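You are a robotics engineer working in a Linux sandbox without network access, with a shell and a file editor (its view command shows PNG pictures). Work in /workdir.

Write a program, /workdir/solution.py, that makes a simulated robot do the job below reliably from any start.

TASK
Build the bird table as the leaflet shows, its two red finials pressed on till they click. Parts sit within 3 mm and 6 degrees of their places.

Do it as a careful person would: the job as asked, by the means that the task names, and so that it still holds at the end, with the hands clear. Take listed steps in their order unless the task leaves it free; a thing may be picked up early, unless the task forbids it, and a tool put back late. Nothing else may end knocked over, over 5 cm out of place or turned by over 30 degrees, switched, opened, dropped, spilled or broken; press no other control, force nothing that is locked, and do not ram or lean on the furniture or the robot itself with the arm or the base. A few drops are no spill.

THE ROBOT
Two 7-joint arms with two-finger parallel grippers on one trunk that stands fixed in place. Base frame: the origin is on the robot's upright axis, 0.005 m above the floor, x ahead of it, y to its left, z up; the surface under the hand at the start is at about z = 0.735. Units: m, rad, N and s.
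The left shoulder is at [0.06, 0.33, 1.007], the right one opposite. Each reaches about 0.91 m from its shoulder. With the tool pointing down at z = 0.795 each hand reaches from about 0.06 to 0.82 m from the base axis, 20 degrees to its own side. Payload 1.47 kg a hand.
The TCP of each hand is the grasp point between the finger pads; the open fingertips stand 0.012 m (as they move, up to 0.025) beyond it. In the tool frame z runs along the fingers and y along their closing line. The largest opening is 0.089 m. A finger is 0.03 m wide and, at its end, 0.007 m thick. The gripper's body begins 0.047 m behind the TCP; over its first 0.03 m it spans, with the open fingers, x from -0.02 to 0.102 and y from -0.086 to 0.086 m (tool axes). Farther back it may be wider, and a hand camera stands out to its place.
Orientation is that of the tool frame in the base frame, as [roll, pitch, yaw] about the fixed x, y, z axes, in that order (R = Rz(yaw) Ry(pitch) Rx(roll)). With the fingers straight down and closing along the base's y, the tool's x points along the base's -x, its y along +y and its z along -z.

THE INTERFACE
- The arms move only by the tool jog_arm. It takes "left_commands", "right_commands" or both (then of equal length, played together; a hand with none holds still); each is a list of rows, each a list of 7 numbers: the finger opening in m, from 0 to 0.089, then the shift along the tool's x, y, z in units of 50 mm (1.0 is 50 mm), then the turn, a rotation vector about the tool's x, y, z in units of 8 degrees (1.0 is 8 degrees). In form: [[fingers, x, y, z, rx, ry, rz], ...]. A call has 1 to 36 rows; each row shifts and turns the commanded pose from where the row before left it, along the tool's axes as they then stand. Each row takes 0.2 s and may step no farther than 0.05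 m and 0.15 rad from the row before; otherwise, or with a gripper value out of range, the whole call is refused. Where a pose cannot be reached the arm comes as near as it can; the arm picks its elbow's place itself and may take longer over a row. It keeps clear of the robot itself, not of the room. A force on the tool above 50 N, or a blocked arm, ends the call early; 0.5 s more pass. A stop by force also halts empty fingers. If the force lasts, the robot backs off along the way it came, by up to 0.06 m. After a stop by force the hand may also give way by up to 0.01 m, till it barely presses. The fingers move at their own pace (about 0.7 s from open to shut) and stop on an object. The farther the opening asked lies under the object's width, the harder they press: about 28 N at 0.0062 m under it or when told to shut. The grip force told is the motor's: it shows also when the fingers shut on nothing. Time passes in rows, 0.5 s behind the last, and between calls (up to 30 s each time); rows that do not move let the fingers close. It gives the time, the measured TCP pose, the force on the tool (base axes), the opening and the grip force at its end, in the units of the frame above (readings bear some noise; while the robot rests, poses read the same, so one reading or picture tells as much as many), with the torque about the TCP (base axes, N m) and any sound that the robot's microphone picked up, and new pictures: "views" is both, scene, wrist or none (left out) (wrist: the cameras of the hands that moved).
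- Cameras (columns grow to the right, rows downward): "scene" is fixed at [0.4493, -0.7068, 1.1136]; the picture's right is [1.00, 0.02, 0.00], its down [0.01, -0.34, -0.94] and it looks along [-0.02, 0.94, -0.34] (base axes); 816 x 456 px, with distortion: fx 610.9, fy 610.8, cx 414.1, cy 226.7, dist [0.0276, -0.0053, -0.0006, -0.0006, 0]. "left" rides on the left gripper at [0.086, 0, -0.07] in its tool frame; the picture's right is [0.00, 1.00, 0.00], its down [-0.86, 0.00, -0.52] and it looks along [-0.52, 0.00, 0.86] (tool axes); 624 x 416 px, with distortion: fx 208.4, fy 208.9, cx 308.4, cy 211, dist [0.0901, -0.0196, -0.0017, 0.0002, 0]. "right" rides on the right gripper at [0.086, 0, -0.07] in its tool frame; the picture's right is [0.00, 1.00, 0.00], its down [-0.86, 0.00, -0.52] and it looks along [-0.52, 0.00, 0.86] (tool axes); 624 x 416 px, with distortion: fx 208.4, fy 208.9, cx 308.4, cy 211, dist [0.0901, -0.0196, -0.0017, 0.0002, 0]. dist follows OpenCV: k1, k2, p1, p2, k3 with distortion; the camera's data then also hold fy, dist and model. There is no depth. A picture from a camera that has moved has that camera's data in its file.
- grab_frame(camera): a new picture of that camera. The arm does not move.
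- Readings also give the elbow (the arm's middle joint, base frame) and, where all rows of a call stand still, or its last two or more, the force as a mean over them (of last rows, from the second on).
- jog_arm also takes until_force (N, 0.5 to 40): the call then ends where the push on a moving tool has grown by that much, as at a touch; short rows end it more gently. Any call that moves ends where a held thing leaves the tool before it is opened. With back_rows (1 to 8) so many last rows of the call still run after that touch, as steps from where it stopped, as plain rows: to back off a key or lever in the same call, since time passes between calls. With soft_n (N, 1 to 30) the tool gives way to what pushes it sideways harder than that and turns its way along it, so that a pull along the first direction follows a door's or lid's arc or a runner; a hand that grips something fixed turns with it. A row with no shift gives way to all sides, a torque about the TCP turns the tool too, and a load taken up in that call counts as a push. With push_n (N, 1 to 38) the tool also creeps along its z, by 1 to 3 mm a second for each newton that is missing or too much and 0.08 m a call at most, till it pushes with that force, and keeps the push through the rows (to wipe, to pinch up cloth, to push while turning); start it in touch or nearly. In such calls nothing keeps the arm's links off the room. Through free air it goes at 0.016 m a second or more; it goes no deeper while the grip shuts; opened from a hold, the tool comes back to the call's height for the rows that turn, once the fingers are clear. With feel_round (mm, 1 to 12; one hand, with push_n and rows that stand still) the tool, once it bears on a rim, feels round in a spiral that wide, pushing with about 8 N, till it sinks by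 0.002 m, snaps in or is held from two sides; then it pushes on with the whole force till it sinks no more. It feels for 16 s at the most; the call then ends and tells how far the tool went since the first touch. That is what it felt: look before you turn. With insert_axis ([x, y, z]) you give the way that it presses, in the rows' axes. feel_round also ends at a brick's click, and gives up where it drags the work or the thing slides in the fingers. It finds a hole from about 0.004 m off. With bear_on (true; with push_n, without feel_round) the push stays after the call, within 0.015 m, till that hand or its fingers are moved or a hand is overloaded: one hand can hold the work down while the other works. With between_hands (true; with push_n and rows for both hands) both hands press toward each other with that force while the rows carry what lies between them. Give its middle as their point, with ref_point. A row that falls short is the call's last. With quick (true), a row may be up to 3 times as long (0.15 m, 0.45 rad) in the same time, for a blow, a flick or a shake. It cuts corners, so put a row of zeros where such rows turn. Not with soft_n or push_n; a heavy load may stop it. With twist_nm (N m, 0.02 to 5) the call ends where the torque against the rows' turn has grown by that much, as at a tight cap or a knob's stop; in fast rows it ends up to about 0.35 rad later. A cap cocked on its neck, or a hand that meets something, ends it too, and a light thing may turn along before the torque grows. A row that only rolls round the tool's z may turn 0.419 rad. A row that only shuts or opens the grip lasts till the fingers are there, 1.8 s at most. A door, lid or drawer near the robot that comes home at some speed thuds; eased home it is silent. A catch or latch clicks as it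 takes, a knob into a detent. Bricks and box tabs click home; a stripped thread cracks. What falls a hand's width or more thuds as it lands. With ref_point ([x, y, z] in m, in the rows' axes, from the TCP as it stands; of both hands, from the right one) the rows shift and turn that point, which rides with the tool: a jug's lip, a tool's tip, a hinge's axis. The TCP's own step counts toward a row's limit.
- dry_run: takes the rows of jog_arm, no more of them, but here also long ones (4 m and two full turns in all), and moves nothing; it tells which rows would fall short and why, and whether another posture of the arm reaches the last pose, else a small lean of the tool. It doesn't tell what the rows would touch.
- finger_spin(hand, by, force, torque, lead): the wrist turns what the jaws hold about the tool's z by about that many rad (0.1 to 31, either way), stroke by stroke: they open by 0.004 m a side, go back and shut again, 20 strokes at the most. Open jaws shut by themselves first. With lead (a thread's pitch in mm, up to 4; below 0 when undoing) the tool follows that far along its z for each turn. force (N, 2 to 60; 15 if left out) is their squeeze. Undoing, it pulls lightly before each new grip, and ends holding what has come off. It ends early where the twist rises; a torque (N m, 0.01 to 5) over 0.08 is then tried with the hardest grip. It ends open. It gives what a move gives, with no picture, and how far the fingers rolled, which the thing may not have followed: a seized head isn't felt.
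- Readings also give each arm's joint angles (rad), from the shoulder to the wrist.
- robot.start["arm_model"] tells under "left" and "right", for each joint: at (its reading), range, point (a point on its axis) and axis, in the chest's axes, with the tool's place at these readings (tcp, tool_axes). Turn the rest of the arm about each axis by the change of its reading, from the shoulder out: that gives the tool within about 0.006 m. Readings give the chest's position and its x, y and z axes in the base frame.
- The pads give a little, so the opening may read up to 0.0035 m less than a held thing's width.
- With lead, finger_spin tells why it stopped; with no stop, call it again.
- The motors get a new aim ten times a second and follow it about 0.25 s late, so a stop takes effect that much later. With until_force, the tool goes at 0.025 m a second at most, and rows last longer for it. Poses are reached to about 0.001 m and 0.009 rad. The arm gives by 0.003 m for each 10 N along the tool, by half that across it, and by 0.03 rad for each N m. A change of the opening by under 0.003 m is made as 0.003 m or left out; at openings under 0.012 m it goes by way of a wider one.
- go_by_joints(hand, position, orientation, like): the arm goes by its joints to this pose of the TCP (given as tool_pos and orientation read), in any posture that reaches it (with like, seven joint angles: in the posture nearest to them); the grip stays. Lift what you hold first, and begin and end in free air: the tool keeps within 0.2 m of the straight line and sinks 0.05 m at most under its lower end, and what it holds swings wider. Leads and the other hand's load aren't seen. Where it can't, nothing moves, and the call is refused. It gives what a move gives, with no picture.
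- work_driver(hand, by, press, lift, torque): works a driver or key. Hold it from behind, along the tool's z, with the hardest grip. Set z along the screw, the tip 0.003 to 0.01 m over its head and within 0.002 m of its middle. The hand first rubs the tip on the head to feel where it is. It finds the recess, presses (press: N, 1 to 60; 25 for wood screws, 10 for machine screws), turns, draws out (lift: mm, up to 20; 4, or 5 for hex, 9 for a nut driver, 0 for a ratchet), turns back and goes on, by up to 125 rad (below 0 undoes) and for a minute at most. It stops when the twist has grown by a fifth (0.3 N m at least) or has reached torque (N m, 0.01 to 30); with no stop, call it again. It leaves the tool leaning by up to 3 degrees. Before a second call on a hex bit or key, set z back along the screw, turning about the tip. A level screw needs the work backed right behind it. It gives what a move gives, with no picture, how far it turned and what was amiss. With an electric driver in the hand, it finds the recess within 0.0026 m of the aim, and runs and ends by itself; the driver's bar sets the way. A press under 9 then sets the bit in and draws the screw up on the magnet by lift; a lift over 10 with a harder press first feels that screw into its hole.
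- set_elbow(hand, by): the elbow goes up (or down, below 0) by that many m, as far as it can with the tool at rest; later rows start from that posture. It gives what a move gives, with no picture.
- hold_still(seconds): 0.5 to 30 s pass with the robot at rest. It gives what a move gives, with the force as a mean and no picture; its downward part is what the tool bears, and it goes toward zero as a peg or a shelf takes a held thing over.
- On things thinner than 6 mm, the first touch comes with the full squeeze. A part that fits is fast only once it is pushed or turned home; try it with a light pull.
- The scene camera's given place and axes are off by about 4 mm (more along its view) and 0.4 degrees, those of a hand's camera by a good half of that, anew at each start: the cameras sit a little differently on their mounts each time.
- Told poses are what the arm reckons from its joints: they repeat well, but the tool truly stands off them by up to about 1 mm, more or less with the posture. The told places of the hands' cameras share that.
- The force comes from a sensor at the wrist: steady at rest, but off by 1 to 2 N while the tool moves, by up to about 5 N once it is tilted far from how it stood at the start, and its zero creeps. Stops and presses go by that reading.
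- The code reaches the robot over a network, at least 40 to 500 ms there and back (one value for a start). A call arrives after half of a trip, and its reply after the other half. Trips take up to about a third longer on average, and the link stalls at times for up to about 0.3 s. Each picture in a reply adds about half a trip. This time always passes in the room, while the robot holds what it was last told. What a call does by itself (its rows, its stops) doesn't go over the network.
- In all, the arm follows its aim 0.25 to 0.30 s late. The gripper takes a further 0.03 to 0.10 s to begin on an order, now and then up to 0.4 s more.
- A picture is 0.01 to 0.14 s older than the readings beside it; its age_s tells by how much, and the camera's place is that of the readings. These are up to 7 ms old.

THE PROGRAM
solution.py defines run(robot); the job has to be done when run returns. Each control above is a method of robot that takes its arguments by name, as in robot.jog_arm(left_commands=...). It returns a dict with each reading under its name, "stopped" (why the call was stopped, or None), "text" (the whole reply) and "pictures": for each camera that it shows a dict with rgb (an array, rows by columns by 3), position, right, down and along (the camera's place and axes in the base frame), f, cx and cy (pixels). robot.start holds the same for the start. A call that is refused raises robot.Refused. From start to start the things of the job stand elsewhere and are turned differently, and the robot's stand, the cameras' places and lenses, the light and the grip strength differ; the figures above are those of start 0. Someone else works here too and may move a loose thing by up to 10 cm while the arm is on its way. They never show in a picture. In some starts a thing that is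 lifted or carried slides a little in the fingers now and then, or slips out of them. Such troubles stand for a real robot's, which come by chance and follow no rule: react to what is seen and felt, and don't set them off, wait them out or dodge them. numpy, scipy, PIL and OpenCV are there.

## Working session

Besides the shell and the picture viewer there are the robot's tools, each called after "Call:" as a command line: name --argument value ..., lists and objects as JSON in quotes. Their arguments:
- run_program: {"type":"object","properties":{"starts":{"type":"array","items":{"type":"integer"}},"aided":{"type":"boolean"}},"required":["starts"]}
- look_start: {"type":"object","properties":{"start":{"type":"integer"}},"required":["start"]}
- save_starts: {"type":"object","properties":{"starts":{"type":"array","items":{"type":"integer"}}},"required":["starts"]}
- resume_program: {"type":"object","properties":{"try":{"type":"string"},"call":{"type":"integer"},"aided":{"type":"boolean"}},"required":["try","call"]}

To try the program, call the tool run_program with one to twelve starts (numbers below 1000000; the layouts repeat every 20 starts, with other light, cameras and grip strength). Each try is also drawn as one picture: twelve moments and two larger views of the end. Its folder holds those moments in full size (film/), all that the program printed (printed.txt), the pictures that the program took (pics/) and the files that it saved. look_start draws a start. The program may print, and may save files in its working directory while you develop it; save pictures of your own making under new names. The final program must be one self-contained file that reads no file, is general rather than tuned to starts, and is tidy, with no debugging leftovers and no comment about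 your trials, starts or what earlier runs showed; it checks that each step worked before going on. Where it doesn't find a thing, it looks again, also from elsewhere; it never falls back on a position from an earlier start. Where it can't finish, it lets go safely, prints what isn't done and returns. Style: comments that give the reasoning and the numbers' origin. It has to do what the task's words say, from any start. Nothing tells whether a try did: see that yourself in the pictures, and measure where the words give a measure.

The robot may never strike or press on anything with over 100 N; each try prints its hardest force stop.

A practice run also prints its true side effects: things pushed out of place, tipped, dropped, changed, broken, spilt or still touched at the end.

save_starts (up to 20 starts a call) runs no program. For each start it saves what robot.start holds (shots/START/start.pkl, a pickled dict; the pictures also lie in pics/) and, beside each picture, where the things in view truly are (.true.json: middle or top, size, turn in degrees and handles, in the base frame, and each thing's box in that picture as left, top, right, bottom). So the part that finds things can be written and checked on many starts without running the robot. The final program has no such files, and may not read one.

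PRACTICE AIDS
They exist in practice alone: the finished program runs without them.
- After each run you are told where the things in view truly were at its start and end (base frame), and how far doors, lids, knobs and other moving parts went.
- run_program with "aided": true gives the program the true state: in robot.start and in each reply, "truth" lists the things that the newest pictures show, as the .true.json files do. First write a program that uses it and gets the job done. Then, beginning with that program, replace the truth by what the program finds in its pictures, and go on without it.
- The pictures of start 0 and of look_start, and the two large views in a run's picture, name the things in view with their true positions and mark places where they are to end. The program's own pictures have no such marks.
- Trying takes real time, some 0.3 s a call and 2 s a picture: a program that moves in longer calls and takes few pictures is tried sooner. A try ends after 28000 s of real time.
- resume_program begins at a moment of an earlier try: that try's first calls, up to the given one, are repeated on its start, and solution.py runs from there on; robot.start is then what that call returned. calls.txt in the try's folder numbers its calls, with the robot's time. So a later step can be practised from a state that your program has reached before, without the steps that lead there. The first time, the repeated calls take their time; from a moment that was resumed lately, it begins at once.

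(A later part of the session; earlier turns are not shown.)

```bash
cd /workdir; ls dev dev/src; wc -l dev/src/*.py; cat dev/mk.sh; cat dev/src/10_geometry.py dev/src/20_shape.py dev/src/25_kit.py
```

```text
dev:
aim.py
base0.py
cr.py
dims.py
ed.py
ev.sh
ex1.py
ex2.py
ex3.py
ex4.py
ex5.py
exB.py
exC.py
exD.py
exD2.py
expA.py
fd1.py
fd2.py
fitdims.py
kin0.py
lg.sh
mk.sh
off.py
pics.py
rec.py
src
src_v1
src_v2
t1.py
t10.py
t11.py
t12.py
t13.py
t14.py
t15.py
t16.py
t17.py
t18.py
t19.py
t2.py
t20.py
t21.py
t22.py
t23.py
t24.py
t25.py
t26.py
t27.py
t3.py
t4.py
t5.py
t6.py
t7.py
t8.py
t9.py
txt.py
util.py

dev/src:
10_geometry.py
20_shape.py
25_kit.py
30_view.py
35_fit.py
40_search.py
50_arm.py
60_bench.py
70_plan.py
80_build.py
    89 dev/src/10_geometry.py
   277 dev/src/20_shape.py
   199 dev/src/25_kit.py
   158 dev/src/30_view.py
   109 dev/src/35_fit.py
   170 dev/src/40_search.py
   216 dev/src/50_arm.py
   359 dev/src/60_bench.py
   265 dev/src/70_plan.py
   405 dev/src/80_build.py
  2247 total
#!/bin/bash
# dev build: sources + optional extra script + recorder
cd /workdir/dev; (echo "import os; os.environ['OPENBLAS_NUM_THREADS']='1'"; cat src/*.py "$@" rec.py) > ../solution.py; python -m pyflakes ../solution.py 2>/dev/null; python -c "import ast;ast.parse(open('../solution.py').read())"
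import collections
import copy
import functools
import itertools

import cv2
import numpy as np
from scipy.spatial import ConvexHull
from scipy.spatial.transform import Rotation

MM = 1e-3
DEG = np.pi / 180
X, Y, Z = np.eye(3)


# ----------------------------------------------------------------------------
# Poses (4 x 4 matrices)
# ----------------------------------------------------------------------------

def pose(rotation=np.eye(3), position=(0, 0, 0)):
    T = np.eye(4)
    T[:3, :3], T[:3, 3] = rotation, position
    return T


def shift(vector):
    return pose(position=vector)


def turn(vector):
    return pose(cv2.Rodrigues(np.array(vector, float))[0])


def turn_onto(a, b):
    """The shortest turn that takes the direction a to b."""
    axis = np.cross(a, b) + 1e-9 * np.cross(a, (0.1, 1, 0))  # opposites need some axis too
    return turn(axis / np.linalg.norm(axis) * np.arccos(np.clip(a @ b, -1, 1)))


def turn_about(point, vector):
    return shift(point) @ turn(vector) @ shift(np.negative(point))


def inverse(T):
    return pose(T[:3, :3].T, -T[:3, :3].T @ T[:3, 3])


def moved(T, points):
    return points @ T[:3, :3].T + T[:3, 3]


def nudged(T, step):
    """T after a step (shift, rotation vector) along its own axes."""
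    return T @ shift(step[:3]) @ turn(step[3:])


def step_between(A, B):
    """The step along A's axes that leads to B."""
    D = inverse(A) @ B
    return np.r_[D[:3, 3], Rotation.from_matrix(D[:3, :3]).as_rotvec()]


def stations(A, B, count):
    """The poses that cut the straight way from A to B into count steps."""
    way = step_between(A, B)
    return [nudged(A, way * i / count) for i in range(count + 1)]


def norm(vectors):
    return np.linalg.norm(vectors, axis=-1)


def unit(vectors):
    return vectors / (norm(vectors)[..., None] + 1e-12)


def spread(shift_mm, turn_deg):
    """Six standard deviations of a pose; either argument is one value or three."""
    return np.r_[np.ones(3) * shift_mm * MM, np.ones(3) * turn_deg * DEG]


def pointing_down(position, yaw, pitch=0.0):
    """A tool pose with the fingers down, whose camera looks out along yaw.

    A positive pitch swings the fingers back, so the camera looks more steeply down.
    """
    return shift(position) @ turn(Z * yaw) @ turn(Y * (np.pi + pitch))


# ----------------------------------------------------------------------------
# Shapes
# ----------------------------------------------------------------------------

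CREASE, OUTLINE, MOUTH = range(3)  # kinds of edge; a mouth is the rim of a hole or groove
SIDES = 10                         # round solids count as prisms of this many sides


class Shape:
    """A rigid thing, described in mm and kept in m.

    edges   points on sharp edges, for the cameras to find
    limbs   points on the axes of round pieces, whose outline depends on the viewpoint
    solids  convex pieces (as planes), which hide things and take up room
    skin    points on the surface, for keeping clear of it
    """

    def __init__(self, name, colour, flips=(), is_round=False):
        self.name, self.colour = name, colour
        self.flips = flips              # axes about which half a turn leaves it the same
        self.is_round = is_round        # any turn about z leaves it the same
        self.edges = np.zeros((0, 13))  # point, tangent, both faces' normals, is a mouth
        self.limbs = np.zeros((0, 8))   # point, axis, radius, slope of the radius
        self.knobs = []                 # centres and radii of balls
        self.solids = np.zeros((0, SIDES + 2, 4))
        self.bounds = np.zeros((0, 4))  # a sphere round each solid
        self.skin = np.zeros((0, 3))
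        self.corners = np.zeros((0, 3))
        self.bulk = np.zeros((0, 3))    # points well inside the solids

    def _edge(self, points, tangents, first, second, mouth):
        columns = np.broadcast_arrays(points * MM, tangents, first, second)
        rows = np.c_[np.hstack(columns), np.full(len(points), mouth)]
        self.edges = np.vstack([self.edges, rows])

    def _line(self, a, b, first, second, mouth=False):
        # The count grows with the root of the length, so short ends have their say too.
        count = int(1.3 * np.sqrt(norm(b - a)) - 0.5)
        along = (np.arange(count)[:, None] + 0.8) / (count + 0.6)
        self._edge(a + along * (b - a), unit(b - a), first, second, mouth)

    def _solid(self, corners):
        corners = corners * MM
        planes = ConvexHull(corners).equations
        alike = planes[:, :3] @ planes[:, :3].T > 0.9999
        planes = planes[np.unique(alike.argmax(1))]
        self.solids = np.vstack([self.solids, np.resize(planes, (1, SIDES + 2, 4))])
        self.corners = np.vstack([self.corners, corners])
        middle = corners.mean(0)
        self.bounds = np.vstack([self.bounds, np.r_[middle, norm(corners - middle).max()]])
        inner = np.linspace(middle, corners[::len(corners) // 8 | 1], 4, False)
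        self.bulk = np.vstack([self.bulk, inner.reshape(-1, 3)])

    @staticmethod
    def _between(a, b, pitch=4.0):
        return np.linspace(a, b, int(np.max(norm(b - a)) / pitch) + 2)

    @staticmethod
    def _spokes(frame, count):
        angles = np.arange(count)[:, None] * 2 * np.pi / count
        return np.cos(angles) * frame[:3, 0] + np.sin(angles) * frame[:3, 1]

    def prism(self, outline, depth, frame=pose(), pieces=None):
        """An anticlockwise outline in the frame's xy, drawn out evenly along its z.

        pieces lists the corners of its convex parts, where it has several.
        """
        flat = moved(frame, np.c_[outline, np.zeros(len(outline))])
        axis = frame[:3, 2]
        half = axis * depth / 2
        ahead = np.roll(flat, -1, 0)
        walls = unit(np.cross(ahead - flat, axis))
        for i, (a, b) in enumerate(zip(flat, ahead)):
            self._line(a + half, b + half, axis, walls[i])
            self._line(a - half, b - half, -axis, walls[i])
            self._line(a - half, a + half, walls[i - 1], walls[i])
            wall = self._between(self._between(a, b) - half, self._between(a, b) + half, 6.0)
            self.skin = np.vstack([self.skin, wall.reshape(-1, 3) * MM])
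        for piece in pieces or [range(len(flat))]:
            self._solid(np.vstack([flat[list(piece)] + half, flat[list(piece)] - half]))
        return self

    def block(self, length, width, height, at=(0, 0, 0)):
        """A box whose underside's middle is at `at`."""
        outline = np.array([(-1, -1), (1, -1), (1, 1), (-1, 1)]) * (length / 2, width / 2)
        return self.prism(outline, height, shift(at + Z * height / 2))

    def turned(self, profile, rims, frame=pose()):
        """A round piece from (radius, height) pairs going up; rims are its sharp corners."""
        profile = np.array(profile, float)
        origin, axis = frame[:3, 3], frame[:3, 2]
        runs = unit(np.diff(profile, axis=0))
        normals = np.vstack([(0, -1), runs[:, ::-1] * (1, -1), (0, 1)])
        for i in rims:
            radius, height = profile[i]
            spokes = self._spokes(frame, 2 * int(2.6 * np.sqrt(radius) + 0.5))
            below, above = (spokes * n[0] + axis * n[1] for n in normals[i:i + 2])
            self._edge(origin + axis * height + spokes * radius, np.cross(axis, spokes),
                       above, below, False)
        for (r0, h0), (r1, h1) in zip(profile, profile[1:]):
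            spokes = self._spokes(frame, 4 * int(r0 / 2 + 2))
            wall = self._between(spokes * r0 + axis * h0, spokes * r1 + axis * h1)
            self.skin = np.vstack([self.skin, (origin + wall.reshape(-1, 3)) * MM])
            count = int((h1 - h0) / 3 + 0.3)
            for t in (np.arange(count) + 0.5) / max(count, 1):
                point, radius = origin + axis * (h0 + t * (h1 - h0)), r0 + t * (r1 - r0)
                limb = np.r_[point * MM, axis, radius * MM, (r1 - r0) / (h1 - h0)]
                self.limbs = np.vstack([self.limbs, limb])
            if count:
                spokes = self._spokes(frame, SIDES)
                self._solid(origin + np.vstack([spokes * r0 + axis * h0, spokes * r1 + axis * h1]))
        return self

    def knob(self, at, radius):
        """A ball. Its outline is always a circle, so its cones need no limbs."""
        angles, limbs = np.array([35, 72, 108, 140, 170]) * DEG, self.limbs
        self.turned(radius * np.c_[np.sin(angles), -np.cos(angles)], [], shift(at))
        self.limbs = limbs
        self.knobs.append((np.multiply(at, MM), radius * MM))
        return self

    def hole(self, at, diameter, facing=Z):
        spokes = self._spokes(pose(), 2 * int(2.6 * np.sqrt(diameter / 2) + 0.5))
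        self._edge(at + spokes * diameter / 2, np.cross(Z, spokes), facing, -spokes, True)
        return self

    def groove(self, at, length, width):
        ends = at + np.array([(-1, -1, 0), (1, -1, 0), (1, 1, 0), (-1, 1, 0)]) * (length, width, 0) / 2
        for a, b in zip(ends, np.roll(ends, -1, 0)):
            self._line(a, b, Z, unit(np.cross(Z, b - a)), True)
        return self

    def centre(self):
        return (self.skin.min(0) + self.skin.max(0)) / 2

    def radius(self):
        return norm(self.skin - self.centre).max()

    def twins(self):
        """The moves that bring the shape back onto itself."""
        if self.is_round:
            return [turn(Z * angle * DEG) for angle in range(0, 360, 15)]
        return [pose()] + [turn_about(self.centre, axis * np.pi) for axis in self.flips]

    def rests(self):
        """The ways it can lie on a flat top, as turns: upright first, then the lowest ones."""
        planes = ConvexHull(self.skin).equations
        depths = planes[:, :3] @ self.centre + planes[:, 3]
        feet = self.centre - depths[:, None] * planes[:, :3]
        stable = (feet @ planes[:, :3].T + planes[:, 3]).max(1) < 0.01 * MM
        rests = [pose()]
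        for up in -planes[stable, :3][np.argsort(-depths[stable])]:
            if not any(self.same_way_up(up, rest[2, :3]) for rest in rests):
                rests.append(turn_onto(up, Z))
        return rests

    def same_way_up(self, one, other):
        if self.is_round:
            return abs(one[2] - other[2]) < 0.15
        return any(one @ twin[:3, :3] @ other > 0.98 for twin in self.twins)

    def apart(self, A, B):
        """How far the shape's ends move from pose A to the nearest pose that looks like B."""
        ends = self.centre + self.radius * np.array([Z, -Z] if self.is_round else [X, -X, Z / 4])
        twins = self.twins[:1] if self.is_round else self.twins
        return min(norm(moved(A, ends) - moved(B @ twin, ends)).max() for twin in twins)

    def yaw_period(self, up):
        if self.is_round and abs(up[2]) > 0.9:
            return 0.0
        return np.pi if any(abs(axis @ up) > 0.9 for axis in self.flips) else 2 * np.pi

    def seen_from_above(self, up, count=72):
        """Points, directions and radii (0 for sharp ones) of edges that any high view shows."""
        points, tangents, first, second = (self.edges[:, i:i + 3] for i in (0, 3, 6, 9))
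        shown = (first @ up > 0.3) | ((second @ up > 0.3) & (self.edges[:, 12] == 0))
        shown &= ~self.hides(up * 10, points, -0.25 * MM)
        rows = np.vstack([np.c_[points, tangents, np.zeros(len(points))][shown],
                          self.limbs[:, :7], self.limbs[:, :7] * (1, 1, 1, 1, 1, 1, -1)])
        for centre, radius in self.knobs:
            ways = self._spokes(turn_onto(Z, up), 16)
            rows = np.vstack([rows, np.c_[np.tile(centre, (16, 1)), ways, np.full(16, radius)]])
        weights = np.cumsum(np.where(np.abs(rows[:, 3:6] @ self.axis) < 0.9, 2, 1))  # ends tell more
        rows = rows[np.searchsorted(weights, np.linspace(1, weights[-1], min(count, weights[-1])))]
        return rows[:, :3], rows[:, 3:6], rows[:, 6]

    def contour(self, eye):
        """Edges that face the eye: points, tangents, directions off the material, kinds."""
        points, tangents, first, second = (self.edges[:, i:i + 3] for i in (0, 3, 6, 9))
        mouth = self.edges[:, 12] > 0
        sight = unit(eye - points)
        a, b = (sight * first).sum(1), (sight * second).sum(1)
        shown = np.where(mouth, a > 0.2, (a > 0) | (b > 0))
        kinds = np.where(mouth, MOUTH, np.where((a > 0) & (b > 0), CREASE, OUTLINE))
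        outward = np.where(mouth[:, None], second, first + second)
        found = [(points[shown], tangents[shown], outward[shown], kinds[shown])]

        # A cone's outline runs where its surface normal is square to the line of sight.
        centre, axis, radius, slope = np.split(self.limbs, [3, 6, 7], 1)
        along = ((eye - centre) * axis).sum(1, keepdims=True)
        across = eye - centre - along * axis
        cosine = (radius + slope * along) / (norm(across)[:, None] + 1e-9)
        shown = np.abs(cosine[:, 0]) < 0.9
        sine = np.sqrt(1 - np.minimum(cosine ** 2, 1))
        near = unit(across)
        side = np.cross(axis, near)
        for spoke in (cosine * near + sine * side, cosine * near - sine * side):
            found.append(((centre + radius * spoke)[shown], unit(axis + slope * spoke)[shown],
                          spoke[shown], np.full(shown.sum(), OUTLINE)))
        for centre, radius in self.knobs:
            sight = unit(eye - centre)
            spokes = self._spokes(turn_onto(Z, sight), 24)
            found.append((centre + radius * spokes, np.cross(sight, spokes), spokes,
                          np.full(len(spokes), OUTLINE)))
        return [np.concatenate(column) for column in zip(*found)]

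    def hides(self, eye, points, margin):
        """Which points lie behind the solids, grown by margin (all in the shape's frame)."""
        rays = points - eye
        to_bound = self.bounds[:, :3] - eye
        miss = norm(to_bound) ** 2 - np.maximum(unit(rays) @ to_bound.T, 0) ** 2
        ray, solid = np.nonzero(miss < (self.bounds[:, 3] + abs(margin)) ** 2)
        room = (margin - self.solids[..., 3] - self.solids[..., :3] @ eye)[solid]
        speed = np.einsum("nkj,nj->nk", self.solids[solid, :, :3], rays[ray]) + 1e-12
        enter = np.where(speed < 0, room / speed, 0).max(1)
        leave = np.where(speed > 0, room / speed, 1).min(1)
        hit = (enter > 0) & (enter < np.minimum(leave, 1))  # a camera looks out of its own case
        return np.bincount(ray[hit], minlength=len(points)) > 0


class Body:
    """A thing at a place. A held one has its hand, and T is then given in the tool's frame."""

    def __init__(self, shape, T, hand=None):
        self.shape, self.T, self.hand = shape, T, hand
        self.belief = 1.0  # a stray part has the support with which it was found

    @property
    def centre(self):
        return moved(self.T, self.shape.centre)

    @property
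    def corners(self):
        return moved(self.T, self.shape.corners)

    def distance(self, points, solids=slice(None)):
        """How far each point lies outside the solids, at least (below 0: inside)."""
        planes = self.shape.solids[solids].reshape(-1, 4) @ inverse(self.T)
        heights = planes[:, :3] @ points.T + planes[:, 3:]
        return heights.reshape(-1, SIDES + 2, len(points)).max(1).min(0)

    def gap_to(self, other, enough):
        """The room between two bodies, or enough if there is more."""
        if norm(self.centre - other.centre) > self.shape.radius + other.shape.radius + enough:
            return enough
        mine, theirs = self.shape.bounds, other.shape.bounds
        spans = norm(moved(self.T, mine[:, None, :3]) - moved(other.T, theirs[:, :3]))
        close = spans < mine[:, 3:] + theirs[:, 3] + enough
        if not close.any():
            return enough
        return min(enough, other.distance(self.corners, close.any(0)).min(),
                   self.distance(moved(other.T, other.shape.skin), close.any(1)).min())

    def overlaps(self, other):
        """Whether much of one body lies inside the other; a tenon in its hole does not count."""
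        return norm(self.centre - other.centre) < self.shape.radius + other.shape.radius and any(
            np.mean(a.distance(moved(b.T, b.shape.bulk)) < 0) > 0.27
            for a, b in ((self, other), (other, self)))

    def seen_at(self, view):
        return view.tools[self.hand] @ self.T if self.hand else self.T


# ----------------------------------------------------------------------------
# The kit. Sizes are in mm, measured on the parts in close pictures.
# A part's origin is the middle of the face it stands on when built, x along its length.
# ----------------------------------------------------------------------------

UPRIGHT = turn(X * 90 * DEG)   # for outlines drawn in x and z
HALF_TURN = turn(Z * 180 * DEG)
ROOF_PITCH = 28 * DEG
TRAY_HEIGHT = 11.1 * MM
CATCH = 3 * MM                 # a finial stands so high on its catch till it is pressed


def add_dowel(shape, height, frame):
    shape.turned([(3.45, 0), (3.45, height - 1.2), (2.5, height)], [2], frame)


def floor_shape():
    shape = Shape("floor", "wood").block(200, 150, 18)
    for side in (-1, 1):
        shape.hole((80 * side, 55, 18), 10).hole((80 * side, -55, 18), 10)
        shape.groove((0, 64 * side, 18), 124.4, 8.3).groove((89 * side, 0, 18), 8.3, 74.4)
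    return shape.hole((-30, 0, 18), 49.7).hole((38, 0, 18), 7.8)


def gable_shape():
    outline = [(-70, 0), (70, 0), (70, 9.7), (7.3, 43), (7.3, 27.7),
               (-7.3, 27.7), (-7.3, 43), (-70, 9.7)]
    shape = Shape("gable", "wood", [Z])
    shape.prism(outline, 18, UPRIGHT, [(0, 1, 2, 4, 5, 7), (2, 3, 4), (5, 6, 7)])
    for side in (-1, 1):
        add_dowel(shape, 15, shift((49.6 * side, 0, 20.6)) @ turn(Y * side * ROOF_PITCH))
        shape.hole((55 * side, 0, 0), 10.6, -Z)
    return shape


def ridge_shape():
    right = [(70.5, 0), (70.5, 6.1), (89.5, 6.1), (89.5, 0), (104, 0), (104, 30)]
    outline = right + [(-x, z) for x, z in right[::-1]]
    shape = Shape("ridge beam", "wood", [Z])
    shape.prism(outline, 14, UPRIGHT, [(0, 1, 10, 11), (2, 3, 4, 5), (6, 7, 8, 9), (2, 5, 6, 9)])
    for side in (-1, 1):
        add_dowel(shape, 23, shift((60 * side, 0, 30)))
    return shape


def drilled_board(name, colour, size, hole_x, diameter, flips=(X, Y, Z)):
    shape = Shape(name, colour, flips).block(*size)
    for x in (-hole_x, hole_x):
        shape.hole((x, 0, size[2]), diameter).hole((x, 0, 0), diameter, -Z)
    return shape


def panel_shape():
    shape = drilled_board("roof panel", "green", (216, 92, 8), 80, 8.1, flips=())
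    for x in (-56, 0, 56):
        shape.block(13.6, 73.4, 11.8, (x, -9, 8))  # the battens run out at the eaves, -y
    return shape


def post_shape():
    lower = [(10, 0), (10, 15.5), (7.8, 19.5), (9.7, 23), (7.5, 28), (9.5, 41)]
    upper = [(radius, 90 - height) for radius, height in lower[::-1]]
    profile = [(3.8, -14), (5, -12.5), (5, 0)] + lower + upper + [(5, 90), (5, 114.5), (3.8, 116)]
    return Shape("post", "wood", is_round=True).turned(profile, [0, 1, 3, 14, 17])


def small_parts_tray():
    shape = Shape("tray of small parts", "grey").block(329.6, 299.6, 11.1)
    shape.block(27.5, 27.5, 14, (40, -120, 11.1))  # the peg's stand
    for x, y, gap, length in [(-143, 72, 7.5, 74), (-100, 72, 7.5, 74), (-143, -65, 7.5, 44),
                              (-100, -65, 7.5, 44), (143, 36, 10.5, 104)]:
        for side in (-1, 1):
            shape.block(4, length, 5, (x + side * gap, y, 11.1))  # rails beside thin parts
    return shape


def roof_tray():
    shape = Shape("tray of roof parts", "grey").block(329.6, 299.6, 11.1)
    shape.block(240, 30, 15, (-15, -126, 11.1))  # the posts' rack
    return shape.block(48, 8, 6, (112, -46, 11.1)).block(48, 8, 6, (112, 114, 11.1))


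def leaflet_shape():
    leaning = turn(X * 60 * DEG)
    return Shape("leaflet", "grey").prism([(-210, 0), (210, 0), (210, 305), (-210, 305)], 3, leaning)


FLOOR = floor_shape()
LONG_SLAT = Shape("long slat", "wood", [X, Y, Z]).block(123.6, 7.9, 29.9)
SHORT_SLAT = Shape("short slat", "wood", [X, Y, Z]).block(73.6, 7.9, 29.9)
DISH = Shape("seed dish", "blue", is_round=True).turned(
    [(23, 0), (23.8, 7.5), (26.85, 25.1), (26, 26.1)], [0, 2])
PEG = Shape("apple peg", "wood", is_round=True).turned(
    [(2.6, -13), (3.7, -10), (3.7, 0), (7.95, 0.8), (7.95, 15.7), (5.2, 20.3), (4.9, 45.5),
     (1.9, 58)], [0, 3, 4, 7])
POST = post_shape()
BEAM = drilled_board("wall plate", "wood", (192, 18, 16), 80, 10.4)
GABLE = gable_shape()
RIDGE = ridge_shape()
PANEL = panel_shape()
CAP = drilled_board("ridge cap", "white", (215.6, 36, 12), 60, 8.1)
FINIAL = Shape("finial", "red", is_round=True).turned(
    [(8.8, 0.4), (8.8, 12.9), (5.2, 15)], [0, 1]).knob((0, 0, 23.2), 8.35)
BARE_TRAY = Shape("tray", "grey", [Z]).block(329.6, 299.6, 11.1)
TRAYS = {small_parts_tray(): (PEG, DISH, FINIAL), roof_tray(): (POST,)}  # with their landmarks
LEAFLET = leaflet_shape()
LEAFLET_STAND = Shape("leaflet's stand", "grey").prism(
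    [(-2, 0), (165, 0), (165, 264), (151, 264)], 420, turn(Z * 90 * DEG) @ UPRIGHT)


def holds_along(spots, y, z, axis, width):
    """Holds at spots along a bar, and at their mirror images. Off the middle it pivots sooner."""
    return [((x, y, z), axis, width, abs(x) / 30) for x in sorted({*spots, *np.negative(spots)})]


# Where a part may be held: a point that the pads cover, the line along which they close,
# the width there, and a cost. The holds along z are for parts that lie on their side.
HOLDS = {
    LONG_SLAT: holds_along((0, 45), 0, 24, Y, 7.9) + holds_along((0, 45), 2, 15, Z, 29.9),
    SHORT_SLAT: holds_along((0, 25), 0, 24, Y, 7.9) + holds_along((0, 25), 2, 15, Z, 29.9),
    BEAM: holds_along((0, 45, 80), 0, 10.5, Y, 18) + holds_along((0, 45, 80), 3, 8, Z, 16),
    GABLE: (holds_along((0,), 0, 22, Y, 18) + holds_along((40,), 0, 14, Y, 18)
            + holds_along((0,), 4, 21.5, Z, 43) + holds_along((0,), 4, 21.5, -Z, 43)),
    RIDGE: (holds_along((0, 40, 90), 0, 22, Y, 14)
            + holds_along((0, 35), 3, 15, Z, 30) + holds_along((0, 35), 3, 15, -Z, 30)),
    PANEL: holds_along((0, 56), 0, 15.3, X, 13.6) + holds_along((0, 56), 0, 15.3, -X, 13.6),
    CAP: holds_along((0, 40, 85), 0, 7.3, Y, 36) + holds_along((0, 45), 12, 6, Z, 12),
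    DISH: [((0, 0, 23), Y, 53.6, 0), ((0, 0, 8), Y, 50.5, 9)],  # the second when upside down
    PEG: [((0, 0, 11), Y, 16, 0), ((0, 0, 38), Y, 9.9, 1)],
    POST: [((0, 0, 80), Y, 20, 0), ((0, 0, 104), Y, 10, 2), ((0, 0, 10), Y, 20, 3)],
    FINIAL: [((0, 0, 7.5), Y, 17.8, 0), ((0, 0, 23.2), Y, 16.8, 2),
             ((0, 0, 16), Z, 31.3, 3), ((0, 0, 16), -Z, 31.3, 3)],
}
WITH_TENON = (PEG, POST)  # it is too narrow a foot to stand on

# A place in the bird table: the part's pose in the floor's frame, how far it is let in
# along its own z, and the kind of part that takes it.
Place = collections.namedtuple("Place", "shape T depth mate")


def places(shape, at, depth, mate, turned=pose(), paired=True):
    """A place, with its like half a turn round the floor."""
    first = shift(np.multiply(at, MM)) @ turned
    return [Place(shape, T, depth * MM, mate) for T in [first, HALF_TURN @ first][:1 + paired]]


CROSSWISE = turn(Z * 90 * DEG)
STEPS = [  # in the leaflet's order
    places(SHORT_SLAT, (89, 0, 10), 8, FLOOR, CROSSWISE),
    places(LONG_SLAT, (0, 64, 10), 8, FLOOR),
    places(PEG, (38, 0, 18), 13, FLOOR, paired=False),
    places(DISH, (-30, 0, 12), 6, FLOOR, paired=False),
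    places(POST, (80, 55, 18), 14, FLOOR) + places(POST, (80, -55, 18), 14, FLOOR),
    places(BEAM, (0, 55, 108), 26, POST),
    places(GABLE, (80, 0, 124), 10, POST, CROSSWISE),
    places(RIDGE, (0, 0, 145.8), 21, GABLE, paired=False),
    places(PANEL, (0, -49.6, 144.6), 15, GABLE, turn(X * ROOF_PITCH)),
    places(CAP, (0, 0, 175.8), 23, RIDGE, paired=False),
    places(FINIAL, (60, 0, 187.8), 11, RIDGE),
]
PLACES = [place for step in STEPS for place in step]


# ----------------------------------------------------------------------------
# The gripper
# ----------------------------------------------------------------------------

WIDE_OPEN = 0.089


def fingertip(opening):
    """How far the fingertips stand beyond the TCP: each finger swings on a 55 mm link."""
    return 0.0255 - 0.055 + np.sqrt(0.055 ** 2 - (opening / 2 - 0.009) ** 2)


def housing_shape():
    shape = Shape("gripper", "black")
    shape.prism([(-40, -150), (40, -150), (21, -47), (-21, -47)], 104, UPRIGHT)    # motor case
    shape.prism([(-56, -115), (-28, -115), (-28, -74), (-56, -74)], 36, UPRIGHT)   # plug
    shape.turned([(125, -310), (125, -195), (50, -194), (50, -150)], [])           # wrist
    return shape.prism([(34, -125), (88, -98), (105, -79), (92, -62), (72, -72), (34, -110)],
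                       32, UPRIGHT)                                                # camera


@functools.lru_cache(maxsize=None)
def gripper_shape(opening_mm):
    shape = housing_shape()
    pad, tip = opening_mm / 2, fingertip(opening_mm * MM) / MM
    for frame in (turn(Z * 90 * DEG) @ UPRIGHT, turn(Z * -90 * DEG) @ UPRIGHT):
        for outline, width in [([(0, -41), (7, -41), (7, 0), (0, 0)], 30),         # pad
                               ([(7, -41), (13, -41), (13, -8), (7, -8)], 15),     # its backing
                               ([(0, -60), (30, -78), (42, -72), (17, -36), (0, -36)], 28)]:
            shape.prism(np.add(outline, (pad, tip)), width, frame)
    return shape


HOUSING = housing_shape()
```

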